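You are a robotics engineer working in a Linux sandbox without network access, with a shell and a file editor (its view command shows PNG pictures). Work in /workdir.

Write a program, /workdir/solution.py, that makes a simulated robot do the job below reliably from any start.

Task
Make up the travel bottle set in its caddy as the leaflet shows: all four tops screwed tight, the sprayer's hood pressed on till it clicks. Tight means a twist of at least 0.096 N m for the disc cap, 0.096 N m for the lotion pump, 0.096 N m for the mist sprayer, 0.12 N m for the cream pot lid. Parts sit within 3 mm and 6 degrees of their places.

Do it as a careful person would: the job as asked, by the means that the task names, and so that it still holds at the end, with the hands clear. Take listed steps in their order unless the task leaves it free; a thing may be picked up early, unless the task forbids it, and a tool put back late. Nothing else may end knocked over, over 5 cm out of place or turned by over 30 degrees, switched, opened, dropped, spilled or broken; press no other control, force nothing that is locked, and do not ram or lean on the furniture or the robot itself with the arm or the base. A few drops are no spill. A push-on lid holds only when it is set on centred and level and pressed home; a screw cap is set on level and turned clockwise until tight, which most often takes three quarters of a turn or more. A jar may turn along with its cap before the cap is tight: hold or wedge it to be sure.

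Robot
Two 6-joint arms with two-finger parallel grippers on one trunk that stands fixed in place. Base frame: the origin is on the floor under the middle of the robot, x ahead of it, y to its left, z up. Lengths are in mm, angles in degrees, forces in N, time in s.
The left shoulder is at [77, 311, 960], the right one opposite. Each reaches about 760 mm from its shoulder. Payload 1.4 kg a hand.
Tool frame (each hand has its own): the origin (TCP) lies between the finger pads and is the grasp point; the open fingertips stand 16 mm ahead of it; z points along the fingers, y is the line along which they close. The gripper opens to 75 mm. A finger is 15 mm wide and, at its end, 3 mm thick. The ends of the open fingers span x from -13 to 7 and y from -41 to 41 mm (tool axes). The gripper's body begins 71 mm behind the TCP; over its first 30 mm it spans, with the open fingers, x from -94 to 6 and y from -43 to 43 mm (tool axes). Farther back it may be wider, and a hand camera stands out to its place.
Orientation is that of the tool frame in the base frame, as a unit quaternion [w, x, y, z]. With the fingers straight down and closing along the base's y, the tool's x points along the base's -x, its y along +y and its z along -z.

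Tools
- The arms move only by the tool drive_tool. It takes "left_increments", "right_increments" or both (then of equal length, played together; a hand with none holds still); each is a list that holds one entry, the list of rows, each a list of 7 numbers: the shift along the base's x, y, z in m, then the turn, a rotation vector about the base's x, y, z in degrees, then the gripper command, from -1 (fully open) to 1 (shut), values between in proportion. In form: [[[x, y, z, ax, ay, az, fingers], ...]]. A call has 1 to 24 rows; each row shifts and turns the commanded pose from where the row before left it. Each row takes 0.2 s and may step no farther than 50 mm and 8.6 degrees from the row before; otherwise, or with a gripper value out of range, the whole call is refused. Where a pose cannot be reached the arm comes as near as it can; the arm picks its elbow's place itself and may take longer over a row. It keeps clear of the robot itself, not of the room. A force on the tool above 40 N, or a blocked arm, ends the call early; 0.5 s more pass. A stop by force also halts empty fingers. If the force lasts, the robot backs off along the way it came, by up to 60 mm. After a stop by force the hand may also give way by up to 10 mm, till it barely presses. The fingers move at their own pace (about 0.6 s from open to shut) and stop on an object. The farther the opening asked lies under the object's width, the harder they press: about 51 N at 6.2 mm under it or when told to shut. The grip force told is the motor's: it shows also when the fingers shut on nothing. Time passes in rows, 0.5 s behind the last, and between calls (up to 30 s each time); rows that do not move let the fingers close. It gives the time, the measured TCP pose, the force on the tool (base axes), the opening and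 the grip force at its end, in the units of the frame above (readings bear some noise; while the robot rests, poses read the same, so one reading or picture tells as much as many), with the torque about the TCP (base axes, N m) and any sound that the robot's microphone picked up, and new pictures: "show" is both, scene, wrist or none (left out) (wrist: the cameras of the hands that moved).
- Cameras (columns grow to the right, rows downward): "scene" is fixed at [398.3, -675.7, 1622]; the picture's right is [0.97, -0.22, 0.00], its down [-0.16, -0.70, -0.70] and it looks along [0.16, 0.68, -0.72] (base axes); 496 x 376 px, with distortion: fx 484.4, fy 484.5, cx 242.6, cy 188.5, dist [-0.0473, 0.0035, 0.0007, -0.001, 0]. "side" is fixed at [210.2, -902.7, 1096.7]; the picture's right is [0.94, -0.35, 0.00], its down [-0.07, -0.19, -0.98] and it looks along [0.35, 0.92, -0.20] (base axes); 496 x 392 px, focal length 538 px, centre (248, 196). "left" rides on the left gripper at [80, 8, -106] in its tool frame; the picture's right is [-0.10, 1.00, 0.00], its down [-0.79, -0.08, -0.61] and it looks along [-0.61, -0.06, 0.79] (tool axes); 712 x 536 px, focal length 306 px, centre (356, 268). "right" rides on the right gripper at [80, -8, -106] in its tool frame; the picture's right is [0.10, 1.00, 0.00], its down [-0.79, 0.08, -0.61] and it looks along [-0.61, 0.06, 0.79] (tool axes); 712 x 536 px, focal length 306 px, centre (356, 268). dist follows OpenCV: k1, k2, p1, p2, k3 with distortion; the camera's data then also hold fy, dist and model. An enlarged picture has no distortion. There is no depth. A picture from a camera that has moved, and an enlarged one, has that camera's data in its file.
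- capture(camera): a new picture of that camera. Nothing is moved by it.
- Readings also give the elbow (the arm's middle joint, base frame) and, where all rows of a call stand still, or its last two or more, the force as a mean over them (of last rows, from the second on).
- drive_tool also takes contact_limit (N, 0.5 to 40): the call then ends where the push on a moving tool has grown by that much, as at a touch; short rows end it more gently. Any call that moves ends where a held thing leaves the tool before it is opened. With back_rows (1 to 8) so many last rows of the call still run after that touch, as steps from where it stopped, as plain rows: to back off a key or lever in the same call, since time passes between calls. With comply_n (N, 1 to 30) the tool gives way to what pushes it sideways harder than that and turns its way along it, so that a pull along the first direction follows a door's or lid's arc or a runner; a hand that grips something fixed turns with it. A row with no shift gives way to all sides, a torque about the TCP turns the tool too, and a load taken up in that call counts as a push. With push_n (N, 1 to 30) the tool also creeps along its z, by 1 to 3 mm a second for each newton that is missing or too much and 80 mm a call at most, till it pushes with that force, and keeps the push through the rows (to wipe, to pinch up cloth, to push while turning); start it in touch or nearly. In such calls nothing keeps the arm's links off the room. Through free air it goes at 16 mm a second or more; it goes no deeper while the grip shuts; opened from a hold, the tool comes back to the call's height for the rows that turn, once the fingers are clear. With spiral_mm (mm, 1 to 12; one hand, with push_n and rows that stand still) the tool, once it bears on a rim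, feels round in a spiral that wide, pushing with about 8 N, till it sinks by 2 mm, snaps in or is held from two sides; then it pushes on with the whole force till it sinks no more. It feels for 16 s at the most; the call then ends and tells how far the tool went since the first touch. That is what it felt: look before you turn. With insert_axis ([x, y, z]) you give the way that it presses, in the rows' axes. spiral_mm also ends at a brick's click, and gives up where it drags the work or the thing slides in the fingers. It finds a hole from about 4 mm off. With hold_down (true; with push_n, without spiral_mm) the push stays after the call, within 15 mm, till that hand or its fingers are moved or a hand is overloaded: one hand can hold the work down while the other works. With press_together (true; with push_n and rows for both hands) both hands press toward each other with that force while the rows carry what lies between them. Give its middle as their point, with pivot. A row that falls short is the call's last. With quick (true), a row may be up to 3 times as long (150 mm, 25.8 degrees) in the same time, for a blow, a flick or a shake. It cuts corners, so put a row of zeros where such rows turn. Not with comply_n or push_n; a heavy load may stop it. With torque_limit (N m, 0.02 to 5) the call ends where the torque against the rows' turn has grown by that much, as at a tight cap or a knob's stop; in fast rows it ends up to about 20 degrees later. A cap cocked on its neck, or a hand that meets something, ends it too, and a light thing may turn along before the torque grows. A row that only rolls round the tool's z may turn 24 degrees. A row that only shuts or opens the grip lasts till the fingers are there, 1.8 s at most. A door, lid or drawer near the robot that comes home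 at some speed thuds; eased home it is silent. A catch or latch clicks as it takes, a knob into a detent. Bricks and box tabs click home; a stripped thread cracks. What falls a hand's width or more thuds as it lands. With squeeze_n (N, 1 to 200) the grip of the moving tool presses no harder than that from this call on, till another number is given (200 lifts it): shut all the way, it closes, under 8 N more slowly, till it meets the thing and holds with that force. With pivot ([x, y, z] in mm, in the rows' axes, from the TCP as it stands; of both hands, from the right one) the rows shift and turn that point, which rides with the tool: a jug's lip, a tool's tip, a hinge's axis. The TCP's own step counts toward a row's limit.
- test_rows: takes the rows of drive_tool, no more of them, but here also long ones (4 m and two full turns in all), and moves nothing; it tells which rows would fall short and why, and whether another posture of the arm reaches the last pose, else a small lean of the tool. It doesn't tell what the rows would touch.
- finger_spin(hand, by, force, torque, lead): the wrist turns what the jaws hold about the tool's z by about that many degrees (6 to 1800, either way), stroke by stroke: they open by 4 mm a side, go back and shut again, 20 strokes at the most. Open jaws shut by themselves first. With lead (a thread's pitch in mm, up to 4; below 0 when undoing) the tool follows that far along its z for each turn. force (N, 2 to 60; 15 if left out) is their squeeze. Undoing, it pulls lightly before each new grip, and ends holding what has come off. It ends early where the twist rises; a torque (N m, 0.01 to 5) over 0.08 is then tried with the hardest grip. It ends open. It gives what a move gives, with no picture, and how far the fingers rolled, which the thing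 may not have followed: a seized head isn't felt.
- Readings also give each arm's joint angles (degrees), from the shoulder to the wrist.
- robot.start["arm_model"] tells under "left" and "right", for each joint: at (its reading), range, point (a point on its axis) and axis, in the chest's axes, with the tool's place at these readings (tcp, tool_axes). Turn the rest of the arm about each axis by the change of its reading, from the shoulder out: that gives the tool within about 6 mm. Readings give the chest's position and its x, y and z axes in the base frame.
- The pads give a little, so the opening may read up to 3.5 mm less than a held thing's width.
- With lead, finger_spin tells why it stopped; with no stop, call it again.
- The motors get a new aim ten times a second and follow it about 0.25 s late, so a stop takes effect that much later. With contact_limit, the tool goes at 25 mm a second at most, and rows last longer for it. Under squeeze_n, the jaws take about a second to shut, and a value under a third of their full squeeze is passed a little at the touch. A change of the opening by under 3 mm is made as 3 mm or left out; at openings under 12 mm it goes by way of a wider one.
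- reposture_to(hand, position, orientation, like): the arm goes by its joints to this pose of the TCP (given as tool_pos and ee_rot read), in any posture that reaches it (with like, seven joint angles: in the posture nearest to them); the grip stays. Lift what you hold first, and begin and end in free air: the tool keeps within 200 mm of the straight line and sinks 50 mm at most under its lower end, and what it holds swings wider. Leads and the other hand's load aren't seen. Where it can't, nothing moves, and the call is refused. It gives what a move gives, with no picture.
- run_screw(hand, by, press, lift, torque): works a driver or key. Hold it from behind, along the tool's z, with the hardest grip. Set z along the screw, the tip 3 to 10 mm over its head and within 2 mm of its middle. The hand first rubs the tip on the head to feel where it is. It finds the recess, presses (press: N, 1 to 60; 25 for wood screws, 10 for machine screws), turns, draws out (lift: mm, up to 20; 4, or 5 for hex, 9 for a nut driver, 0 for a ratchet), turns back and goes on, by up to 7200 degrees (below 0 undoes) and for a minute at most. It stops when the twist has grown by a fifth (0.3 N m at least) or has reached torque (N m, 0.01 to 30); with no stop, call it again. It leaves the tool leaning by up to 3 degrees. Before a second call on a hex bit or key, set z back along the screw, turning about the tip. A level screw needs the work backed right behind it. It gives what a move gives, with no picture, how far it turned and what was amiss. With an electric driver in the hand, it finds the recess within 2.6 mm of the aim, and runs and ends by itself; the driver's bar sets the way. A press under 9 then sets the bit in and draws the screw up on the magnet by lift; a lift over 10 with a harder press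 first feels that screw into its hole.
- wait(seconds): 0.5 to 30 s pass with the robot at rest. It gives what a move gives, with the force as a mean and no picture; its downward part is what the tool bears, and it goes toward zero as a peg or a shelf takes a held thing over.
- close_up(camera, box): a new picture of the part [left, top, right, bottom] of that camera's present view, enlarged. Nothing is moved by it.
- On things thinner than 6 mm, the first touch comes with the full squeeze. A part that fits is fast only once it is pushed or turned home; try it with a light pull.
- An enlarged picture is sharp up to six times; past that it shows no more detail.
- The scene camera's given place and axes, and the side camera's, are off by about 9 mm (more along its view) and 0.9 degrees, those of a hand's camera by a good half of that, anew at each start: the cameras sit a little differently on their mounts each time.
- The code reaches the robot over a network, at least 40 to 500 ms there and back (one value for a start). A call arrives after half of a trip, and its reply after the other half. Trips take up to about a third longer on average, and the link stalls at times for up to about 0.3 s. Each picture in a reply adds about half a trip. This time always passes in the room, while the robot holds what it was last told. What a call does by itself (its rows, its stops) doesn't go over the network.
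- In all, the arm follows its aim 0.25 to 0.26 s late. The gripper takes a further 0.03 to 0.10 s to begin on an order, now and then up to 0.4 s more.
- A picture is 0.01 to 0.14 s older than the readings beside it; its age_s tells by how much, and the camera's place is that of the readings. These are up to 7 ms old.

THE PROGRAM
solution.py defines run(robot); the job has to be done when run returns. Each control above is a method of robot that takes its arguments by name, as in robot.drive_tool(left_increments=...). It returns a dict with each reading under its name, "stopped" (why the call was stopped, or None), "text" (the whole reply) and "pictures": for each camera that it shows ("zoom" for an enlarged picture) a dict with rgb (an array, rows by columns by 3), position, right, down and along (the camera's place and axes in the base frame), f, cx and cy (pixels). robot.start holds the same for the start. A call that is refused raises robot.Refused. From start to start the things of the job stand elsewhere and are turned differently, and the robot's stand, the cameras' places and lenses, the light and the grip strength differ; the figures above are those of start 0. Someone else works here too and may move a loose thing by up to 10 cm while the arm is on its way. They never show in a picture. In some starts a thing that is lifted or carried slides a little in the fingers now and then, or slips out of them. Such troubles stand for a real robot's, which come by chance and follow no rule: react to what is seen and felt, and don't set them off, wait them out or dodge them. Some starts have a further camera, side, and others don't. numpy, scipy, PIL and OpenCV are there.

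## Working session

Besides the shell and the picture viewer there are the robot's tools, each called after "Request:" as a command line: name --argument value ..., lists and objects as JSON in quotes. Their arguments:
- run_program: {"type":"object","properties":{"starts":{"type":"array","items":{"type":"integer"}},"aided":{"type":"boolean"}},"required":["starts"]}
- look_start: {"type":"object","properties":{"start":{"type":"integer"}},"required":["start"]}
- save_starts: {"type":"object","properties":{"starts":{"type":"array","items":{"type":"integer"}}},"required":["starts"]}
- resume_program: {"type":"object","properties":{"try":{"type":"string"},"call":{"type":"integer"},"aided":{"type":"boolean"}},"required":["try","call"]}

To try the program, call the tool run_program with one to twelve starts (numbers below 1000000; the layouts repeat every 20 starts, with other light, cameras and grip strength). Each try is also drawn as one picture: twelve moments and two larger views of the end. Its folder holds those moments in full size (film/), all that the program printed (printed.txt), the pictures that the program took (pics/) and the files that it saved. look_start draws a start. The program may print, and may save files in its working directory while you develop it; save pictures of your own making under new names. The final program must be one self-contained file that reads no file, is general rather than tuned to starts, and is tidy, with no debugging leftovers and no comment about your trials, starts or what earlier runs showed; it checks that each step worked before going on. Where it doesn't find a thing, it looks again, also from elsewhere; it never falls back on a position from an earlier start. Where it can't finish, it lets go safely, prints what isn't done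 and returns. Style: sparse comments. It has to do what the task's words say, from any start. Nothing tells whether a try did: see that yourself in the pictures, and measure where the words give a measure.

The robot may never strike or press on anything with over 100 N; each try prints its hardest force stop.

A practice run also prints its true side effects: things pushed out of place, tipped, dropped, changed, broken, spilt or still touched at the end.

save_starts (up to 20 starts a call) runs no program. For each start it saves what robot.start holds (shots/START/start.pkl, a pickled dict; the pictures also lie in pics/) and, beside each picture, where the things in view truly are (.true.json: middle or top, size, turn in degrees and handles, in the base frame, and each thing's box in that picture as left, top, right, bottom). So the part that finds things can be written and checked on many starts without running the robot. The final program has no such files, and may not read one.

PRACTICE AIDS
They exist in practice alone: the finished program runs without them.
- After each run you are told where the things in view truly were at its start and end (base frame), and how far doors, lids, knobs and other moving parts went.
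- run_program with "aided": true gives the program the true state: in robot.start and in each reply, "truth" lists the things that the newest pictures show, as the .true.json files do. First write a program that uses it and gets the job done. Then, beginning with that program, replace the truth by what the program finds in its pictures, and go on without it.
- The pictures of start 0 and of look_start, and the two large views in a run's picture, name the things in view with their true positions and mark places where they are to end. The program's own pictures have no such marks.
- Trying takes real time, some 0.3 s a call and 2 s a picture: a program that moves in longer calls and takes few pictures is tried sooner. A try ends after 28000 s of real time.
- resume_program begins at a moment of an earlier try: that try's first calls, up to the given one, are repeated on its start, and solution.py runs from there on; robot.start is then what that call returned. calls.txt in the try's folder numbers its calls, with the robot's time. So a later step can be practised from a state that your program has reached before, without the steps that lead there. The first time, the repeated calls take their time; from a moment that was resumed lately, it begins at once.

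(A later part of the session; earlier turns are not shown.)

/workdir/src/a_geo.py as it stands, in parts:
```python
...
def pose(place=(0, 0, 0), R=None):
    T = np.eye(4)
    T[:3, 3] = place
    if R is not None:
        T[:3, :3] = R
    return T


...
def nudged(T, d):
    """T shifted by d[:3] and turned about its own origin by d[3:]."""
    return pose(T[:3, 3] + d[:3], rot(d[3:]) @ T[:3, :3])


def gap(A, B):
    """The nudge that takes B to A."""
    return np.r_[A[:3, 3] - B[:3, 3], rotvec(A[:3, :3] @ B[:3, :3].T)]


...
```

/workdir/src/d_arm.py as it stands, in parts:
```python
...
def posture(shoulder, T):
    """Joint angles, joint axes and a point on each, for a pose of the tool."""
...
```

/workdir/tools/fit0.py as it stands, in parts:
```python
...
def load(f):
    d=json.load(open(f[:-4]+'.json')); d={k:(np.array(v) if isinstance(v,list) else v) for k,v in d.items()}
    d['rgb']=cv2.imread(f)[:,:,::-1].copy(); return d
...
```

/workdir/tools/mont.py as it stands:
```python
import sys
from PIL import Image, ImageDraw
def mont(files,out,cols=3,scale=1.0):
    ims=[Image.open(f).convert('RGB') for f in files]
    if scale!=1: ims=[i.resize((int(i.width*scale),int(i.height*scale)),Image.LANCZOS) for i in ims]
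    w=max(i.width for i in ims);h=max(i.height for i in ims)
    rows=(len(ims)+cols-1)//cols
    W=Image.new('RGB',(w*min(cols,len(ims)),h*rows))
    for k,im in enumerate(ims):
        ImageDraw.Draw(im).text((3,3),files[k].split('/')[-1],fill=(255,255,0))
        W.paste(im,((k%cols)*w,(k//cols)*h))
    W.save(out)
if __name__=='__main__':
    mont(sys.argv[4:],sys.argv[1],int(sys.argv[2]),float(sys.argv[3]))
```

```bash
cd /workdir && grep -v "drive_tool stopped: None" runs/008_start1/log.txt | cut -c1-260 | head -120
```

```text
#13 t=21 look left innov [-4.81 18.23  7.03  3.04  1.04 -6.12] board:0.96/223 1.6s
#15 t=24 look left innov [-0.88 -0.82  1.13  0.04  0.23 -0.05] board:0.89/185 1.5s
#17 t=28 look left innov [-0.02 -0.69 -2.09 -0.    0.11 -0.07] board:0.70/157 1.4s
#20 t=37 look right innov [-11.46  12.92   9.5    2.87  -2.53  -2.28] board:0.98/253 1.5s
#22 t=40 look right innov [-1.77  0.84  0.93 -0.04  0.07 -0.09] board:0.90/195 1.4s
#24 t=44 look right innov [-1.38  0.7  -0.77 -0.23  0.05  0.08] board:0.66/161 1.3s
{'board': [575.0, 25.0, 0.0, np.float64(0.0)], 'caddy': [655.1, 110.0, -0.0, np.float64(0.0)], 'block': [659.8, -147.1, -0.0, np.float64(0.1)], 'green': [499.8, 234.8, -0.0, np.float64(0.6)], 'orange': [500.0, 159.7, -0.0, np.float64(0.3)], 'blue': [500.1, 84.
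#27 t=78 look left innov [ 0.13 -3.03 -1.89  0.3   0.32  0.43] board:1.00/50 green:0.80/208[ 2.3 -0.2  0.   0.  -0.  -0.6] 2.1s
    in #28 [490.76 246.22 808.7 ] F [-0.4  0.2 -0.4] M [-0.03  0.01  0.01] open 61.7 0.2
   err [ 2.33 -0.89 -0.36 -0.12  0.11 -0.43]
#29 t=82 look left innov [-0.17 -0.32 -0.07 -0.03  0.01  0.01] board:1.00/47 green:0.88/158[-1.1  0.1  0.   0.   0.   0. ] 0.9s
   err [ 1.84  0.08  1.96 -0.14 -0.49  0.18]
    grip #34 [491.49 245.04 807.15] F [ 0.3  0.4 -0.5] M [0.01 0.   0.01] open 33.5 18.1
#35 t=92 look left innov [-0.01  0.04 -0.21  0.    0.03 -0.02] board:1.00/46 green:0.91/146[ 2.4 -0.6  0.6  0.1 -1.7 -0.5] 1.4s
    lift #36 [489.38 245.48 842.36] F [-0.2 -0.2 -0.5] M [-0.03  0.04  0.01] open 33.5 18.6
room 49.97142122206877 52.280791464427836
   err [ 0.04  0.7  -6.37  0.14  1.04  0.3 ]
#38 t=98 look left innov [-0.09  0.21  2.04  0.02 -0.16 -0.03] board:1.00/25 caddy:0.91/489[-0.3 -0.2 -0.  -0.   0.   0.3] green:0.90/146[-2.3  0.9  1.6  0.5  1.5  0.7] 1.4s
   err [-0.72  0.75 -1.64 -0.11 -0.6  -0.08]
#44 t=105 look left innov [-0.1   0.23 -1.09  0.08 -0.02  0.04] board:0.96/26 caddy:0.84/466[-0.  -0.1  0.   0.   0.  -0.1] green:0.90/145[-0.9  0.3 -1.2  0.1  0.6 -0.1] 1.3s
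   err [ 0.81 -2.04  2.95 -0.3  -0.75 -0.44]
    z32 #49 [647.57 215.41 846.36] F [-0.1 -0.1 -0.3] M [-0.02 -0.02 -0.01] open 33.5 18.7
   err [-2.02  0.01 -7.67  0.37  0.7   0.1 ]
    z26 #50 [645.63 217.22 836.69] F [-2.   0.1  1.2] M [ 0.01  0.03 -0.01] open 33.5 18.5
   err [-0.07 -1.8  -3.99 -0.27  0.29 -0.02]
    z20 #51 [645.05 216.47 822.82] F [0.6 0.2 0. ] M [0.02 0.03 0.01] open 33.5 18.8
   err [ 0.5  -1.05  3.88 -0.26 -0.47 -0.01]
    z14 #52 [645.58 215.97 820.73] F [0.  0.9 0.5] M [ 0.    0.03 -0.02] open 33.5 18.5
   err [-0.03 -0.55 -0.04  0.03 -0.21 -0.09]
    z6 #53 [645.9  215.63 814.76] F [ 0.5  0.  -0.3] M [-0.01  0.01  0.  ] open 33.5 19.0
   err [-0.34 -0.21 -1.37 -0.02 -0.1  -0.04]
    z5 #54 [645.89 215.02 812.09] F [-1.7  1.   1.1] M [0.05 0.08 0.  ] open 33.5 18.3
   err [-0.34  0.4  -0.19 -0.01 -0.09 -0.04]
#55 t=121 look left innov [ 0.07  0.46  0.79 -0.04 -0.1  -0.01] board:1.00/27 caddy:0.83/504[ 0.6  0.3 -0.  -0.   0.  -0.3] green:0.89/120[ 1.8  0.3  1.2 -0.2 -1.5  0.1] 1.6s
seat [ 0.98 -0.35  0.43 -0.14 -1.42  0.43]
#58 t=126 look left innov [-0.16 -0.42 -0.82  0.01 -0.02 -0.03] board:1.00/31 caddy:0.84/664[ 0.2 -0.1  0.  -0.  -0.  -0. ] green:0.96/182[-0.1  0.  -1.4  0.3  0.4  0.3] orange:0.29/7 1.6s
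rel [ 3.48 95.44  6.15] [ 0.09 -1.91  0.79]
#60 t=131 look left innov [ 0.33 -0.57  1.   -0.04 -0.02  0.06] board:1.00/57 orange:0.78/208[-0.7  0.4 -0.   0.   0.   0.3] 1.3s
    in #61 [487.45 171.34 808.49] F [-0.5  0.3  0.3] M [ 0.03  0.02 -0.02] open 61.6 0.1
   err [ 3.54 -0.96 -0.16  0.38 -0.04 -0.11]
#62 t=134 look left innov [0.21 0.17 0.08 0.06 0.03 0.01] board:1.00/45 orange:0.89/158[ 0.5 -0.1 -0.   0.   0.  -0.1] 1.3s
   err [-0.02 -0.26  1.25 -0.12 -0.12 -0.06]
    grip #67 [489.74 170.36 805.8 ] F [-0.9  0.4 -0.1] M [ 0.03  0.03 -0.01] open 33.5 18.9
#68 t=144 look left innov [ 0.02  0.05 -0.33  0.03  0.06 -0.01] board:1.00/45 orange:0.83/144[ 1.8 -0.   0.5  0.1 -1.6 -0. ] 1.3s
    lift #69 [486.63 171.31 841.74] F [-0.8  0.3 -2.3] M [-0.01 -0.05  0.  ] open 33.5 18.7
room 43.45758602205157 45.87539568476922
   err [-2.84  1.86 -5.39  0.5   0.53 -0.07]
#71 t=150 look left innov [-0.2   0.27 -0.12  0.   -0.    0.01] board:1.00/27 caddy:0.85/530[-1.1 -0.2  0.  -0.   0.  -0.2] orange:0.87/144[-0.4  0.1 -0.2 -0.1  0.2  0.1] 1.3s
   err [ 0.77 -0.53  1.89  0.1   0.24  0.04]
#77 t=158 look left innov [ 0.07 -0.06 -0.27  0.   -0.06 -0.03] board:0.97/29 caddy:0.89/579[-0.1  0.1  0.   0.   0.   0.1] orange:0.91/144[ 0.1 -0.  -0.3 -0.  -0.   0.1] 1.4s
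   err [ 2.23 -2.07  2.72 -0.47 -0.63 -0.39]
    z32 #79 [644.52 151.16 839.04] F [ 0.2  0.5 -0.4] M [ 0.   -0.01  0.  ] open 33.5 18.9
   err [-0.98  0.69 -2.09 -0.01  0.15 -0.11]
    z26 #80 [644.18 150.87 833.67] F [-0.1 -0.1  0.2] M [0.   0.04 0.03] open 33.5 18.6
   err [-0.63  0.98 -2.72  0.13  0.52  0.19]
    z20 #81 [644.59 150.65 824.09] F [-0.1  0.2  0.1] M [0.03 0.01 0.02] open 33.5 18.9
   err [-1.05  1.2   0.87  0.13  0.01  0.05]
    z14 #82 [644.52 151.62 821.05] F [ 0.1 -0.1 -0.4] M [0.01 0.04 0.03] open 33.5 19.1
   err [-0.98  0.23 -2.1   0.18  0.26 -0.03]
    z6 #83 [644.38 151.9  812.97] F [-0.7  1.6  0.4] M [-0.01  0.    0.03] open 33.5 19.2
   err [-0.83 -0.06 -1.32  0.05  0.16 -0.06]
    z5 #84 [644.82 151.78 811.08] F [ 0.6 -0.7  0.2] M [-0.02  0.03  0.03] open 33.5 19.1
   err [-1.27  0.07 -0.93  0.05  0.16 -0.07]
#85 t=170 look left innov [-0.05  0.11  0.54 -0.06 -0.05 -0.01] board:0.92/13 caddy:0.84/626[ 0.5  0.3 -0.   0.   0.  -0.1] orange:0.85/118[-0.3  0.1  0.5  0.   0.2  0.1] 1.6s
seat [ 0.65 -0.31  0.44 -0.04 -0.    0.23]
#88 t=175 look left innov [-0.1  -0.06 -0.2   0.02  0.   -0.04] board:1.00/39 caddy:0.85/710[ 0.1 -0.3 -0.   0.   0.  -0.1] orange:0.89/182[ 0.5  0.9  0.3  0.2 -0.5  0.1] 1.6s
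rel [ 0.34 31.62  5.84] [-0.06 -0.4   0.04]
#90 t=179 look left innov [ 0.33 -0.42  0.8   0.04 -0.01  0.01] board:1.00/56 blue:0.92/208[-1.5 -0.   0.  -0.  -0.  -0.2] 1.2s
    in #91 [487.54  98.57 804.3 ] F [-0.6 -1.2  0.2] M [-0.02  0.01  0.04] open 62.5 0.1
   err [ 2.05 -3.58  4.04 -0.38 -0.17 -0.48]
#92 t=183 look left innov [ 0.    0.1  -0.08 -0.06  0.09  0.01] board:0.97/38 blue:0.86/157[ 1.4 -0.  -0.   0.   0.   0.2] 1.1s
   err [-0.15  0.59  0.1   0.2  -0.24  0.15]
    grip #94 [491.4   94.26 808.12] F [-0.1 -0.1  0.4] M [0.05 0.01 0.01] open 33.5 19.6
#95 t=188 look left innov [ 0.12  0.32  0.06 -0.04 -0.02  0.04] board:0.97/37 blue:0.89/148[ 1.6 -0.7  0.4 -0.  -1.5 -0.4] 1.1s
    lift #96 [488.18  96.23 842.01] F [-0.6 -0.3 -1. ] M [-0.02 -0.02 -0.03] open 33.5 20.3
room 31.25950683347247 34.16780094167399
   err [-2.26  4.14 -7.27  0.34  1.13 -0.34]
#98 t=195 look left innov [-0.18  0.05  0.28 -0.07 -0.02 -0.  ] board:0.94/33 caddy:0.90/394[-0.6  0.7 -0.   0.  -0.   0.1] blue:0.92/148[-2.3  0.5 -0.1  0.2  1.5  0.5] 1.4s
   err [ 0.22 -0.48  4.09  0.16 -0.78 -0.04]
#104 t=203 look left innov [-0.05  0.06 -0.87  0.11  0.01 -0.02] board:0.95/21 caddy:0.83/451[ 0.2 -0.4  0.   0.  -0.  -0.1] blue:0.86/146[-0.8  0.3 -1.   0.3  0.7  0.2] 1.5s
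   err [-1.06  0.92 -1.98 -0.14 -0.22 -0.16]
    z32 #109 [647.58  87.   848.13] F [-0.9  0.1 -0.3] M [-0.01 -0.01 -0.02] open 33.5 20.1
   err [-1.51  0.45 -8.11  0.13  0.54  0.05]
    z26 #110 [649.49  86.4  840.94] F [-0.3  0.9  1.2] M [-0.01 -0.01 -0.01] open 33.5 20.5
   err [-3.42  1.06 -6.92  0.39  0.95  0.02]
    z20 #111 [652.34  85.95 839.63] F [-1.7 -0.6  2.6] M [ 0.06  0.07 -0.04] open 33.5 20.3
   err [ -6.26   1.51 -11.6    0.63   2.13  -0.14]
    z14 #112 [653.01  86.63 837.72] F [-4.5  1.4  5.1] M [0.12 0.07 0.01] open 33.5 20.4
   err [ -6.94   0.83 -15.7    0.26   2.13  -0.28]
    z6 #113 [655.68  86.86 836.27] F [-2.4  0.8  7.9] M [0.13 0.18 0.04] open 33.5 20.2
   err [ -9.6    0.6  -21.54   0.29   2.88  -0.65]
    z5 #114 [660.76  84.8  834.54] F [-3.4  0.5  9.5] M [ 0.26  0.15 -0.03] open 33.5 20.2
   err [-14.68   2.66 -21.32   0.58   3.9   -0.62]
#115 t=222 look left innov [ 0.02  0.01  0.22  0.01 -0.01  0.  ] board:0.06/18 caddy:0.14/423[2.4 1.  0.  0.  0.  1.4] green:0.46/69 orange:0.50/175 blue:0.80/143[-1.4 -0.1  1.9  0.1  1.8 -1. ] 1.5s
seat [13.98 -4.26 22.31 -0.53 -2.07 -1.76]
  #116 drive_tool stopped: stopped in row 2 (left hand): the force on the tool passed its limit at 40 N (the readings are from after the stop); the commanded pose is now the measured one {'left_mean force': [-2.74, 1.1, 7.83], 'right_mean force': [-0.6, -0.2, 
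#118 t=227 look left innov [ 0.13 -0.21 -0.55  0.09  0.05 -0.01] board:0.94/18 caddy:0.76/623[-1.6 -1.1  0.   0.  -0.  -1.4] blue:0.23/159[-1.9 -0.3 -0.2  0.5 -0.6  0.2] 1.3s
rel [ -8.35 -31.77 -20.8 ] [ 1.16  3.16 -0.56]
#120 t=232 look left innov [ 0.3   0.1   0.62 -0.08 -0.13 -0.01] board:0.86/50 blue:0.25/57 pot:0.30/266[ -2.8 -10.2  -0.    0.   -0.    1.7] lid:0.59/123 1.5s
    in #121 [484.27   4.77 787.44] F [-0.4  1.7  0. ] M [0.   0.   0.02] open 61.6 0.2
   err [ 2.81 -0.59  2.9   0.02  0.15 -0.02]
#122 t=235 look left innov [ 0.12  0.13 -0.48  0.01  0.04 -0.01] board:0.87/38 blue:0.17/12 pot:0.38/215[-7.5  2.   0.   0.  -0.   7.3] lid:0.52/56 1.0s
   err [ 1.15 -0.33  1.41 -0.13 -0.22 -0.15]
    grip #127 [479.48   6.1  789.44] F [0.3 0.  0.7] M [0.02 0.02 0.  ] open 0.0 17.0
#128 t=246 look left innov [ 0.15  0.3  -0.35  0.01  0.09  0.04] board:0.88/57 blue:0.20/127 pot:0.35/82[ 1.  -2.5  9.   0.1 -1.9  1. ] 1.2s
    lift #129 [478.49   6.96 825.65] F [ 0.5 -0.1  0.8] M [-0.02  0.03 -0.03] open 0.0 17.5
room 14.918510027388635 16.70751955386264
   err [-0.72  0.72 -6.94  0.37  0.68 -0.35]
#131 t=253 look left innov [-0.01  0.15 -0.57  0.05 -0.03  0.01] board:1.00/17 caddy:0.58/366[ 0.9 -1.2 -0.   0.   0.  -0. ] blue:0.10/159 pot:0.40/60[ 5.7  2.7  3.8  1.7 -0.3 -0.3] 1.3s
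   err [-0.74 -0.63 -2.41 -0.37  0.06  0.31]
#135 t=258 look left innov [ 0.09  0.01  0.52 -0.06 -0.06  0.01] board:1.00/15 caddy:0.58/391[-0.6  0.4 -0.   0.   0.   0.1] orange:0.59/109 blue:0.10/136 pot:0.42/43[ 3.6  1.3  9.   0.8 -0.2 -1.7] 1.4s
   err [-3.87 -1.12 -8.67 -0.73  0.21  1.89]
    z24 #140 [637.03  18.04 796.6 ] F [-5.7  3.6  0.6] M [-0.01 -0.08 -0.04] open 0.0 17.3
   err [-0.73  1.74 -5.48  0.08  0.31  0.05]
    z18 #141 [637.65  20.22 787.11] F [-0.8  1.6  0.2] M [-0.03  0.02  0.02] open 0.0 16.9
   err [-1.35 -0.43 -2.    0.18  0.35 -0.15]
    z12 #142 [636.76  20.55 776.39] F [-1.   1.2  0.1] M [ 0.03 -0.01 -0.01] open 0.0 17.4
   err [-0.46 -0.75  2.73 -0.21 -0.31 -0.13]
    z6 #143 [637.41  20.26 775.26] F [-1.1  0.8 -0.1] M [ 0.03  0.01 -0.01] open 0.0 17.0
   err [-1.12 -0.45 -1.44 -0.26 -0.21 -0.13]
```

```bash
cd /workdir && python tools/mont.py /tmp/m.png 2 1 runs/008_start0/ov/035.jpg runs/008_start0/ov/038.jpg runs/008_start0/ov/041.jpg runs/008_start0/ov/072.jpg; ls runs/008_start0; cat runs/008_start0/printed.txt | tail -20
```

```text
calls.pkl
calls.txt
film
film.png
log.txt
ov
pics
printed.txt
solution.py
state_seated.pkl
```

View /tmp/m.png

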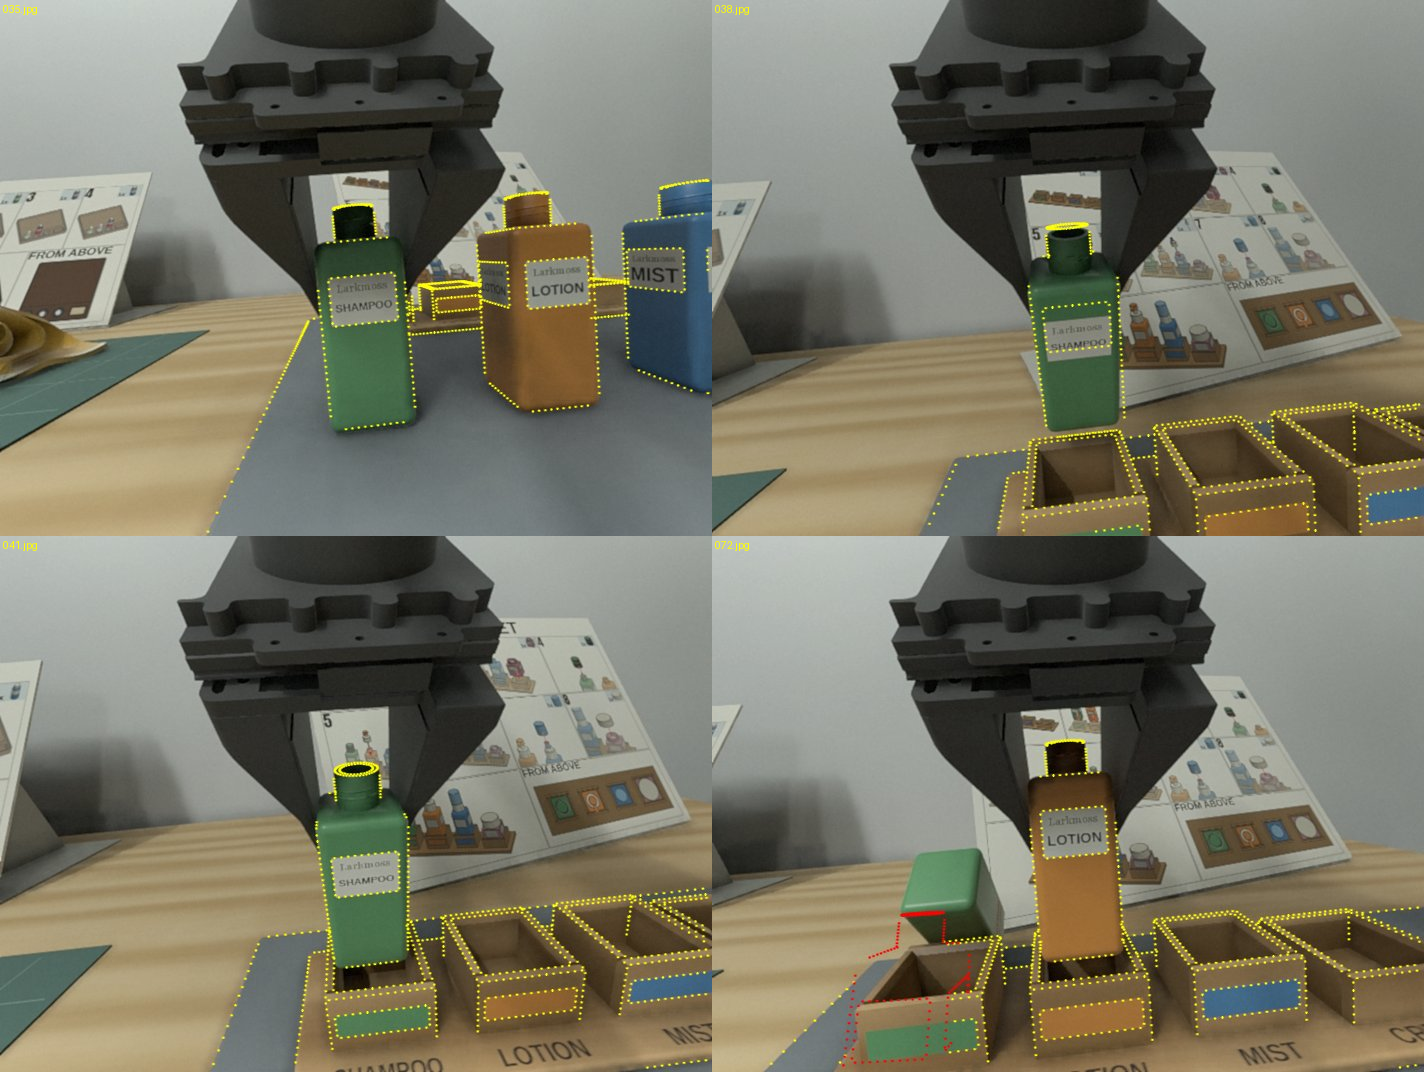

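```bash
cd /workdir && cat > tools/lag.py <<'EOF'
import sys,pickle
exec(open('/workdir/src/a_geo.py').read()); exec(open('/workdir/src/d_arm.py').read())
np.set_printoptions(precision=2, suppress=True, linewidth=220)
def calls(p):
    f=open(p,'rb')
    while 1:
        try: yield pickle.load(f)
        except EOFError: return
def rd(r,n):
    w,x,y,z=r[n+'_ee_rot']; return pose(r[n+'_tool_pos'],Rotation.from_quat([x,y,z,w]).as_matrix())
def track(p,n='left'):
    out=[]
    for i,(name,k,r) in enumerate(calls(p)):
        if name=='start':
            C=rd(r,n); sh=np.array(r['chest position'])+(60,300*(1 if n=='left' else -1),0); qp=posture(sh,C)[0]; continue
        if name!='drive_tool' or n+'_increments' not in k: continue
        Cs=[C]
        for row in k[n+'_increments'][0]:
            C=nudged(C,np.r_[np.array(row[:3])*1000,row[3:6]]); Cs.append(C)
        M=rd(r,n); q=posture(sh,M)[0]
        qs=np.array([posture(sh,c)[0] for c in Cs])
        out.append(dict(i=i,qs=qs,q=q,qp=qp,C=C,M=M,r=r,k=k,sh=sh)); qp=q
        if r['stopped']: C=M
    return out
if __name__=='__main__':
    for o in track(sys.argv[1],sys.argv[2]):
        print('%3d n%2d'%(o['i'],len(o['qs'])-1),'dcmd',o['qs'][-1]-o['qs'][0],'dq',o['q']-o['qp'],'lag',o['qs'][-1]-o['q'], gap(o['C'],o['M'])[:3].round(1), o['r']['stopped'] or '')
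EOF
python tools/lag.py runs/008_start1/calls.pkl left | cut -c1-200 | head -75
```

```text
  1 n13 dcmd [ 47.71 -44.09  58.18 -84.55 -16.97  36.05] dq [ 47.65 -44.45  57.77 -84.18 -16.92  35.81] lag [ 0.06  0.37  0.41 -0.37 -0.04  0.24] [-0.4  0.3 -3.9] 
  2 n 3 dcmd [0. 0. 0. 0. 0. 0.] dq [-0.12 -0.03  0.05 -0.04  0.27 -0.07] lag [ 0.18  0.4   0.36 -0.32 -0.32  0.31] [-0.4  0.3 -3.8] 
  4 n 3 dcmd [0. 0. 0. 0. 0. 0.] dq [-0.02  0.18  0.15 -0.16 -0.06 -0.02] lag [ 0.2   0.22  0.21 -0.17 -0.26  0.33] [-0.4  0.6 -2.2] 
 12 n14 dcmd [-39.17  49.37 -69.56  77.97  16.69  -7.28] dq [-38.55  49.43 -69.29  77.81  16.5   -6.69] lag [-0.42  0.17 -0.06 -0.01 -0.07 -0.26] [-0.8 -3.  -0.7] 
 14 n 7 dcmd [  6.23  17.33 -17.52  -8.08  -2.9   -0.79] dq [  5.48  16.52 -16.24  -8.67  -2.52  -1.01] lag [ 0.33  0.97 -1.34  0.58 -0.45 -0.04] [ 2.9  0.7 -1.1] 
 16 n 7 dcmd [-17.22 -14.96  27.28 -19.12  19.14 -38.4 ] dq [-16.93 -13.62  26.02 -18.78  18.76 -38.38] lag [ 0.04 -0.37 -0.08  0.24 -0.07 -0.06] [-0.3  0.3  2.9] 
 18 n16 dcmd [ 50.81 -52.65  55.53 -37.44 -32.47  43.19] dq [ 50.36 -52.24  55.56 -38.22 -31.87  42.72] lag [ 0.49 -0.78 -0.12  1.03 -0.67  0.41] [-2.9  0.3  1.8] 
 26 n12 dcmd [-30.93  42.2   -4.59 -27.61  25.18 -17.37] dq [-30.43  41.51  -4.8  -26.68  24.5  -16.85] lag [-0.02 -0.09  0.09  0.1   0.01 -0.11] [-0.7 -0.  -0.2] 
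 28 n 7 dcmd [ 2.78 14.41 -8.73 -6.25 -2.68  1.88] dq [ 2.65 13.99 -8.1  -6.5  -2.15  1.62] lag [ 0.11  0.32 -0.54  0.35 -0.52  0.15] [ 1.6 -0.8 -0.5] 
 30 n 2 dcmd [ 0.13  0.24 -0.41  0.21 -0.49  0.27] dq [ 0.24  0.2  -0.6   0.18 -0.47  0.27] lag [ 0.    0.36 -0.34  0.37 -0.54  0.15] [-0.  -1.4 -2. ] 
 31 n 2 dcmd [-0.22  0.04  0.2   0.02 -0.02  0.01] dq [-0.24  0.22 -0.2   0.21 -0.1   0.08] lag [ 0.02  0.18  0.05  0.18 -0.45  0.07] [-1.5 -0.8 -2.3] 
 32 n 2 dcmd [-0.16 -0.18  0.4  -0.19  0.12 -0.08] dq [-0.21 -0.01  0.37  0.06  0.05 -0.07] lag [ 0.08  0.01  0.09 -0.06 -0.39  0.07] [-0.5 -0.4 -0.4] 
 33 n 2 dcmd [ 0.1  -0.18  0.03 -0.24  0.07 -0.01] dq [ 0.14 -0.07  0.11  0.07 -0.02  0.12] lag [ 0.04 -0.1   0.01 -0.37 -0.29 -0.06] [ 1.2 -0.8  1.7] 
 34 n 6 dcmd [0. 0. 0. 0. 0. 0.] dq [-0.    0.06 -0.04 -0.39  0.01 -0.11] lag [ 0.04 -0.16  0.05  0.02 -0.3   0.05] [-0.1 -0.5  0.8] 
 36 n 5 dcmd [ 0.02 -7.52 -2.14  9.55 -0.01  0.01] dq [ 0.03 -7.02 -1.88  9.42 -0.    0.  ] lag [ 0.03 -0.66 -0.21  0.14 -0.31  0.05] [ 2.  -1.   5.7] 
 37 n12 dcmd [  0.06  27.67 -50.57  23.74  -0.14  -0.46] dq [ -0.11  26.3  -49.49  22.97  -0.29  -0.25] lag [ 0.2   0.71 -1.29  0.91 -0.16 -0.16] [ 2.4  1.1 -0.9] 
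 39 n 5 dcmd [ 0.18  1.27  2.02 -3.84 -0.32 -0.03] dq [ 0.22  1.58  0.66 -2.15 -0.19 -0.14] lag [ 0.15  0.41  0.07 -0.77 -0.29 -0.06] [ 1.4  0.5 -2.5] 
 40 n 2 dcmd [ 0.11 -0.17  1.39 -1.85 -0.13  0.1 ] dq [ 0.17  0.02  1.49 -2.19 -0.33  0.03] lag [ 0.09  0.21 -0.02 -0.44 -0.08  0.02] [ 1.2  0.6 -0.8] 
 41 n 2 dcmd [-0.12 -0.21 -0.07  0.33  0.28  0.08] dq [-0.03  0.01  0.07 -0.07  0.08  0.13] lag [ 0.01 -0.01 -0.17 -0.04  0.13 -0.03] [1.  0.3 1.4] 
 42 n 2 dcmd [-0.12 -0.22 -0.15  0.4   0.21 -0.05] dq [-0.02 -0.11  0.07  0.13 -0.1  -0.08] lag [-0.08 -0.11 -0.39  0.23  0.44 -0.  ] [1.4 0.2 3.2] 
 43 n 2 dcmd [-0.11 -0.1  -0.22  0.27  0.31  0.03] dq [-0.17  0.02 -0.11  0.2   0.75 -0.06] lag [-0.02 -0.24 -0.5   0.3  -0.    0.09] [ 1.9 -0.5  5. ] 
 45 n 2 dcmd [-0.15 -0.31  0.59 -1.09 -0.42  0.1 ] dq [-0.08 -0.02  0.05 -0.46 -0.33  0.16] lag [-0.09 -0.53  0.04 -0.33 -0.09  0.03] [ 1.6 -1.5  6.1] 
 46 n 2 dcmd [-0.07 -0.29  0.54 -0.64 -0.09 -0.05] dq [-0.19 -0.06  0.59 -1.05  0.13 -0.1 ] lag [ 0.02 -0.76 -0.02  0.09 -0.31  0.07] [ 1.1 -0.8  7.6] 
 47 n 2 dcmd [ 0.22 -0.23 -0.06  0.41 -0.22  0.04] dq [ 0.12 -0.3   0.14  0.54 -0.26 -0.03] lag [ 0.12 -0.69 -0.22 -0.04 -0.26  0.14] [2.5 0.2 8.6] 
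 48 n 2 dcmd [ 0.21  0.07 -0.19 -0.14  0.06  0.07] dq [ 0.24 -0.11 -0.1  -0.47 -0.14  0.07] lag [ 0.09 -0.51 -0.31  0.3  -0.07  0.15] [1.6 0.6 6.4] 
 49 n 4 dcmd [ 0.03  0.79  0.32 -0.67  0.23  0.01] dq [ 0.16  0.11  0.12 -0.56 -0.13 -0.03] lag [-0.04  0.17 -0.11  0.18  0.29  0.19] [-0.3  0.6 -1.6] 
 50 n 6 dcmd [-0.25  1.36  0.49 -1.08  0.38  0.03] dq [-0.29  0.78  0.73 -1.02  0.51  0.35] lag [-0.01  0.74 -0.35  0.12  0.15 -0.12] [-0.1  0.3 -5.6] 
 51 n 5 dcmd [-0.13  1.25  0.04 -1.01 -0.15 -0.31] dq [-0.07  1.72 -0.15 -0.8  -0.06 -0.14] lag [-0.06  0.27 -0.16 -0.08  0.06 -0.29] [ 0.4 -0.8 -1.5] 
 52 n 2 dcmd [-0.06  0.21  0.5  -1.19 -0.08 -0.17] dq [ 0.07  0.25  0.26 -0.79 -0.11 -0.23] lag [-0.19  0.23  0.09 -0.49  0.09 -0.22] [ 0.2 -2.  -1.5] 
 53 n 4 dcmd [-0.13  0.82  0.51 -1.53  0.03  0.07] dq [-0.11  0.74  0.23 -1.08  0.05  0.05] lag [-0.21  0.31  0.37 -0.94  0.06 -0.21] [-0.1 -2.2 -2.8] 
 54 n 2 dcmd [-0.02  0.26  0.34 -0.69 -0.02  0.01] dq [-0.07  0.34  0.06 -0.39  0.05 -0.04] lag [-0.16  0.23  0.64 -1.24 -0.01 -0.16] [-0.5 -1.8 -3. ] 
 56 n 3 dcmd [0. 0. 0. 0. 0. 0.] dq [-0.01 -0.02  0.4  -1.31  0.05  0.06] lag [-0.16  0.25  0.24  0.07 -0.06 -0.21] [-2.4 -1.6 -4.4] 
 57 n 7 dcmd [ -0.98 -13.1   14.24  -1.06   0.76  -0.63] dq [ -1.04 -12.14  14.66  -1.54   0.68  -0.47] lag [-0.1  -0.71 -0.18  0.55  0.01 -0.37] [ 0.5 -1.3  6.3] 
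 59 n13 dcmd [-13.65 -22.44  33.73  -8.46  10.83  -9.23] dq [-13.62 -23.06  33.7   -8.51  10.82  -9.39] lag [-0.13 -0.09 -0.15  0.59  0.02 -0.2 ] [-1.  -0.7 -0.1] 
 61 n 7 dcmd [ 3.09 13.63 -7.32 -6.11 -2.    2.  ] dq [ 3.11 13.03 -6.36 -6.49 -2.18  1.64] lag [-0.14  0.51 -1.12  0.97  0.2   0.16] [ 2.6 -1.5 -0.4] 
 63 n 2 dcmd [-0.03  0.65 -1.04  0.32  0.05  0.41] dq [-0.05  0.63 -1.67  1.03  0.31  0.23] lag [-0.11  0.53 -0.48  0.27 -0.06  0.33] [ 0.6 -1.2 -2.3] 
 64 n 2 dcmd [-0.02  0.02  0.63 -0.7  -0.25  0.17] dq [-0.15  0.13  0.2  -0.43  0.05  0.15] lag [ 0.01  0.42 -0.05 -0.   -0.36  0.36] [-0.9 -0.4 -3.2] 
 65 n 2 dcmd [-0.01 -0.11  0.43 -0.27 -0.31  0.03] dq [-0.02  0.16  0.22 -0.22 -0.35  0.04] lag [ 0.03  0.15  0.16 -0.06 -0.32  0.35] [-1.4  0.1 -2.1] 
 66 n 2 dcmd [-0.01 -0.27  0.21 -0.05  0.04 -0.01] dq [-0.07 -0.04  0.12 -0.03  0.15 -0.  ] lag [ 0.09 -0.08  0.26 -0.08 -0.43  0.34] [-1.2  0.2 -0.8] 
 67 n 6 dcmd [0. 0. 0. 0. 0. 0.] dq [ 0.04 -0.03  0.43 -0.34 -0.37  0.12] lag [ 0.05 -0.05 -0.17  0.27 -0.06  0.22] [0.5 0.2 0.5] 
 69 n 5 dcmd [ 0.03 -6.88 -2.04  8.83 -0.01  0.01] dq [-0.16 -6.7  -1.79  9.24  0.29 -0.01] lag [ 0.24 -0.23 -0.42 -0.15 -0.36  0.24] [ 3.6 -0.3  4.6] 
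 70 n12 dcmd [  5.18  28.17 -51.92  23.57  -4.3    2.76] dq [  5.26  27.86 -52.57  23.91  -4.46   2.59] lag [ 0.17  0.08  0.23 -0.49 -0.2   0.41] [ 0.7  1.4 -1.1] 
 72 n 4 dcmd [-0.09  0.53  1.98 -2.07  0.14  0.56] dq [-0.05  0.34  2.96 -3.11  0.06  0.6 ] lag [ 0.13  0.27 -0.75  0.56 -0.11  0.37] [1.5 0.9 0.8] 
 73 n 2 dcmd [-0.08  0.27 -0.88  0.87  0.09 -0.04] dq [-0.    0.04 -0.32  0.54 -0.01  0.09] lag [ 0.05  0.49 -1.31  0.89 -0.02  0.24] [ 2.5 -0.1  1.4] 
 74 n 2 dcmd [-0.08  0.23 -0.57  0.33  0.09 -0.13] dq [ 0.02  0.28 -0.94  0.54 -0.09 -0.01] lag [-0.05  0.44 -0.94  0.68  0.17  0.11] [ 1.3 -0.4 -0.1] 
 75 n 2 dcmd [-0.08 -0.06  0.39 -0.21  0.19 -0.13] dq [-0.1  -0.03  0.16 -0.17  0.09 -0.06] lag [-0.03  0.42 -0.7   0.64  0.27  0.04] [ 0.6  0.3 -1.2] 
 76 n 2 dcmd [-0.07 -0.03  0.23 -0.04  0.11 -0.07] dq [-0.18  0.    0.34  0.61  0.6  -0.12] lag [ 0.08  0.39 -0.82 -0.01 -0.22  0.1 ] [ 3.2 -0.7  1.5] 
 78 n 2 dcmd [-0.01  0.02 -0.03 -0.75 -0.52  0.07] dq [ 0.04  0.07 -0.   -0.85 -0.53 -0.  ] lag [ 0.03  0.33 -0.85  0.09 -0.22  0.17] [ 3. -1.  2.] 
 79 n 3 dcmd [-0.02  0.5   0.41 -0.88  0.01  0.08] dq [-0.12  0.5  -0.03 -0.59  0.23 -0.  ] lag [ 0.13  0.33 -0.41 -0.2  -0.44  0.26] [ 2.  -0.3 -0.1] 
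 80 n 4 dcmd [ 0.13  0.58  0.81 -1.26 -0.2   0.08] dq [ 0.16  0.22  1.17 -1.83 -0.29  0.2 ] lag [ 0.1   0.69 -0.77  0.37 -0.35  0.14] [ 1.2 -0.2 -3. ] 
 81 n 4 dcmd [ 0.11  0.97 -0.03 -0.37  0.09 -0.11] dq [ 0.11  1.33 -0.46 -0.33 -0.01 -0.2 ] lag [ 0.1   0.33 -0.34  0.32 -0.26  0.23] [ 0.   0.5 -2.2] 
 82 n 3 dcmd [ 0.08  0.27  0.77 -1.    0.1   0.09] dq [ 0.11  0.12  0.7  -1.07  0.03  0.02] lag [ 0.07  0.48 -0.27  0.4  -0.19  0.3 ] [-0.9  0.8 -4.4] 
 83 n 5 dcmd [-0.06  0.95  0.38 -1.02  0.08  0.07] dq [-0.12  0.89  0.26 -1.02  0.12  0.05] lag [ 0.13  0.54 -0.15  0.39 -0.22  0.32] [-1.5  1.5 -5.8] 
 84 n 2 dcmd [-0.05  0.22  0.19 -0.25 -0.03  0.02] dq [-0.02  0.31 -0.12 -0.19  0.01 -0.01] lag [ 0.1   0.45  0.16  0.33 -0.27  0.36] [-2.8  1.4 -6.8] 
 86 n 3 dcmd [0. 0. 0. 0. 0. 0.] dq [ 0.1   0.04  0.1  -0.1  -0.51  0.11] lag [-0.    0.41  0.06  0.43  0.24  0.25] [-2.5  1.6 -5.9] 
 87 n 7 dcmd [ -1.75 -13.12  14.37  -1.02   1.15  -1.06] dq [ -1.62 -12.34  14.54  -0.63   1.24  -0.69] lag [-0.13 -0.38 -0.11  0.04  0.16 -0.12] [ 0.8 -1.3  4.2] 
 89 n13 dcmd [-17.26 -19.39  32.57 -11.49  13.68 -12.87] dq [-17.48 -20.14  32.1  -11.09  13.86 -13.06] lag [ 0.09  0.37  0.36 -0.36 -0.01  0.07] [-1.1  1.7 -4.1] 
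 91 n 7 dcmd [ 4.07 11.93 -6.3  -6.09 -3.04  3.1 ] dq [ 4.15 12.1  -5.52 -6.62 -2.61  2.97] lag [-0.    0.2  -0.41  0.18 -0.44  0.2 ] [ 0.9 -1.9 -0. ] 
 93 n 2 dcmd [-0.17 -0.02 -1.08  0.68 -0.2   0.01] dq [-0.11  0.01 -1.29  0.98 -0.57 -0.05] lag [-0.06  0.17 -0.21 -0.12 -0.06  0.27] [ 0.8 -1.1  0. ] 
 94 n 6 dcmd [0. 0. 0. 0. 0. 0.] dq [-0.    0.04  0.06 -0.24 -0.05  0.26] lag [-0.06  0.13 -0.27  0.12 -0.01  0.  ] [ 0.6 -1.   0.1] 
 96 n 5 dcmd [ 0.01 -5.95 -2.04  7.91 -0.    0.  ] dq [-0.05 -5.54 -1.61  8.02 -0.09 -0.03] lag [ 0.01 -0.29 -0.7   0.01  0.07  0.03] [ 4.1 -2.2  6.6] 
 97 n12 dcmd [  8.5   28.36 -53.95  23.97  -6.25   5.35] dq [  8.17  27.63 -53.96  23.62  -5.59   5.05] lag [ 0.34  0.44 -0.69  0.36 -0.59  0.34] [ 1.8  1.7 -1.2] 
 99 n 5 dcmd [ 0.42 -0.33  4.51 -4.8  -0.75  1.07] dq [ 0.58  0.35  3.72 -3.96 -1.16  0.78] lag [ 0.18 -0.23  0.1  -0.48 -0.17  0.62] [1.9 1.3 3. ] 
100 n 2 dcmd [-0.29 -0.58  0.85 -1.01  0.45  0.28] dq [-0.12 -0.24  1.38 -1.65  0.15  0.54] lag [ 0.   -0.58 -0.43  0.17  0.13  0.36] [ 2.4 -0.3  8.8] 
101 n 2 dcmd [-0.27 -0.33 -0.56  0.66  0.31 -0.26] dq [-0.18 -0.41  0.08  0.37  0.14  0.14] lag [-0.08 -0.5  -1.07  0.45  0.3  -0.03] [ 3.7 -1.7 11.7] 
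102 n 2 dcmd [-0.13  0.08 -0.63  0.28  0.17 -0.4 ] dq [-0.   -0.09 -0.85  0.41  0.16 -0.36] lag [-0.21 -0.33 -0.86  0.32  0.31 -0.07] [ 2.4 -2.6  8.8] 
103 n 2 dcmd [-0.12  0.13  0.28 -0.15 -0.   -0.04] dq [-0.21  0.04  0.03 -0.34  0.1   0.  ] lag [-0.11 -0.24 -0.61  0.5   0.2  -0.11] [ 1.1 -1.3  5.6] 
105 n 2 dcmd [ 0.15 -0.32  1.48 -1.45 -0.24  0.14] dq [ 0.04  0.02  0.78 -0.63  0.18 -0.03] lag [ 0.   -0.59  0.09 -0.32 -0.22  0.06] [ 1.4 -1.2  6.6] 
106 n 2 dcmd [ 0.14 -0.32  0.66 -0.81 -0.44  0.17] dq [ 0.14 -0.07  0.46 -0.82 -0.47  0.11] lag [ 0.   -0.84  0.3  -0.32 -0.18  0.12] [ 0.9 -0.8  7.8] 
107 n 2 dcmd [ 0.11 -0.25  0.21  0.    0.04  0.07] dq [ 0.03 -0.43  0.75 -0.32 -0.03  0.02] lag [ 0.09 -0.66 -0.24  0.01 -0.12  0.17] [ 2.3 -0.2  8.7] 
108 n 2 dcmd [ 0.11  0.18 -0.54  0.32  0.07  0.05] dq [ 0.12  0.1  -0.32  0.35 -0.14  0.03] lag [ 0.07 -0.58 -0.46 -0.02  0.09  0.18] [ 3.2 -0.1  9.6] 
109 n 3 dcmd [ 0.01  0.58  0.27 -1.01  0.23  0.02] dq [ 0.02 -0.05 -0.12 -0.58  0.27  0.14] lag [ 0.07  0.05 -0.07 -0.45  0.06  0.06] [1.8 0.3 1.3] 
110 n 6 dcmd [-0.02  1.19  0.76 -1.36 -0.02 -0.12] dq [ 0.03  0.86  0.39 -1.71 -0.05 -0.05] lag [ 0.02  0.38  0.3  -0.1   0.08 -0.01] [-1.5  1.1 -6. ] 
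111 n 6 dcmd [-0.08  0.95  0.67 -0.55  0.02 -0.07] dq [-0.13  0.2   0.73 -2.13  0.31  0.09] lag [ 0.07  1.14  0.24  1.48 -0.21 -0.16] [ -7.2   3.2 -18.3] 
112 n 8 dcmd [-0.06  1.48  0.06  0.73 -0.33 -0.13] dq [-0.12  0.39 -0.32  0.03  0.33  0.17] lag [ 0.12  2.23  0.62  2.17 -0.87 -0.46] [-13.7   4.3 -34.7] 
```

```bash
cd /workdir && cat > /tmp/a.py <<'EOF'
exec(open('/workdir/tools/lag.py').read().split("if __name__")[0])
np.set_printoptions(precision=4, suppress=True, linewidth=220)
for i,(name,k,r) in enumerate(calls('runs/008_start1/calls.pkl')):
    if i<6 or 28<=i<=36 or 65<=i<=68:
        print(i,name,r.get('time'),r.get('left_tool_pos'),r.get('left_ee_rot'),r.get('left_joint angles'), r.get('left_elbow'))
        if 'left' in r['pictures']: p=r['pictures']['left']; print('     cam',p['position'],p['along'],p['right'])
        if i in(28,29): print(r['text'])
EOF
python /tmp/a.py
```

```text
0 start 0.0 [308.0, 132.7, 968.1] [0.003, 0.001, 1.0, 0.002] [30.0, 13.8, 0.0, 91.7, 74.2, 90.4, 30.0] [132.0, 258.1, 1215.9]
     cam [ 227.9  139.9 1074.3] [ 0.6159 -0.0572 -0.7858] [0.1009 0.9949 0.0066]
1 drive_tool 3.4 [394.5, 361.6, 1004.1] [0.587, 0.001, 0.81, 0.003] [-17.6, -30.4, 0.0, 149.4, -10.0, 73.6, -5.9] [-48.1, 265.0, 1187.9]
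2 drive_tool 4.8 [394.5, 361.6, 1004.0] [0.587, 0.0, 0.81, 0.004] [-17.7, -30.4, 0.0, 149.4, -10.0, 73.6, -5.9] [-48.1, 265.0, 1187.9]
3 capture None None None None None
     cam [269.1 369.5 962.3] [ 0.9409 -0.0603  0.3332] [0.0282 0.9945 0.1005]
4 drive_tool 7.5 [394.5, 361.3, 1002.4] [0.586, 0.0, 0.811, 0.003] [-17.7, -30.3, 0.0, 149.5, -10.1, 73.5, -5.9] [-48.2, 266.3, 1188.0]
5 capture None None None None None
     cam [268.7 369.  960.9] [ 0.942  -0.061   0.3301] [0.0297 0.9947 0.0988]
28 drive_tool 82.2 [501.9, 233.4, 815.6] [0.449, -0.049, 0.892, -0.035] [9.9, 25.3, 0.0, 132.6, -31.1, 96.9, 12.8] [191.0, 277.1, 1199.1]
time: 82.2
left_tool_pos: [501.9, 233.4, 815.6]
left_ee_rot: [0.449, -0.049, 0.892, -0.035]
left_contact_force: [-0.4, 0.2, -0.4]
left_ft_torque: [-0.03, 0.01, 0.01]
left_opening: 61.7
left_finger_force: 0.2
left_joint angles: [9.9, 25.3, 0.0, 132.6, -31.1, 96.9, 12.8]
left_elbow: [191.0, 277.1, 1199.1]
right_tool_pos: [388.3, -377.1, 975.5]
right_ee_rot: [0.489, -0.011, 0.872, -0.012]
right_contact_force: [0.4, 0.5, -0.6]
right_ft_torque: [0.02, -0.02, 0.02]
right_opening: 0.0
right_finger_force: 39.9
right_joint angles: [-19.4, -23.4, 0.0, 141.5, 4.7, 74.2, -12.2]
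right_elbow: [-20.1, -272.2, 1202.0]
left joints allow a turn about the tool's z of: [130.0, -100.0]
chest position: [0.1, 0.1, 960.2]
chest axes: [[1.0, 0.0, 0.0], [0.0, 1.0, 0.0], [0.0, 0.0, 1.0]]
29 capture None None None None None
     cam [369.  233.6 815.4] [ 0.9998 -0.0029  0.0208] [ 0.0034  0.9996 -0.0273]
taken
30 drive_tool 84.3 [504.9, 233.6, 816.8] [0.45, -0.047, 0.891, -0.037] [9.7, 25.5, 0.0, 132.1, -31.0, 96.5, 12.5] [192.1, 277.8, 1197.9]
31 drive_tool 85.6 [504.7, 231.5, 815.6] [0.448, -0.044, 0.892, -0.038] [9.9, 25.7, 0.0, 131.9, -30.7, 96.2, 12.3] [192.1, 277.1, 1197.9]
32 drive_tool 86.9 [501.9, 230.4, 813.5] [0.445, -0.043, 0.894, -0.038] [10.1, 25.7, 0.0, 132.4, -30.9, 96.3, 12.4] [193.0, 275.9, 1198.0]
33 drive_tool 88.1 [501.3, 231.6, 813.2] [0.444, -0.043, 0.894, -0.037] [9.9, 25.7, 0.0, 132.3, -30.6, 96.3, 12.3] [192.0, 277.0, 1198.1]
34 drive_tool 91.5 [502.6, 231.3, 814.1] [0.447, -0.044, 0.893, -0.038] [9.9, 25.7, 0.0, 132.4, -31.1, 96.3, 12.4] [192.0, 277.0, 1198.1]
35 capture None None None None None
     cam [370.  233.5 814.3] [ 0.9998 -0.0153  0.0176] [ 0.0158  0.9995 -0.0283]
36 drive_tool 94.2 [501.0, 231.8, 850.1] [0.443, -0.044, 0.895, -0.037] [9.9, 18.6, 0.0, 130.6, -21.7, 96.3, 12.4] [163.0, 282.0, 1209.9]
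65 drive_tool 139.0 [502.6, 153.5, 813.8] [0.444, -0.047, 0.894, -0.043] [21.9, 28.7, 0.0, 126.2, -26.3, 105.4, 20.5] [196.1, 245.0, 1191.9]
66 drive_tool 140.2 [502.0, 153.6, 813.6] [0.444, -0.047, 0.894, -0.042] [21.9, 28.7, 0.0, 126.3, -26.3, 105.4, 20.5] [196.1, 245.0, 1191.9]
67 drive_tool 143.8 [500.3, 153.6, 812.3] [0.443, -0.045, 0.895, -0.044] [21.9, 28.7, 0.0, 126.8, -26.7, 105.2, 20.4] [196.1, 245.0, 1191.9]
68 capture None None None None None
     cam [367.6 156.1 813.7] [ 0.9998 -0.0188  0.0096] [ 0.0192  0.9991 -0.0383]
```

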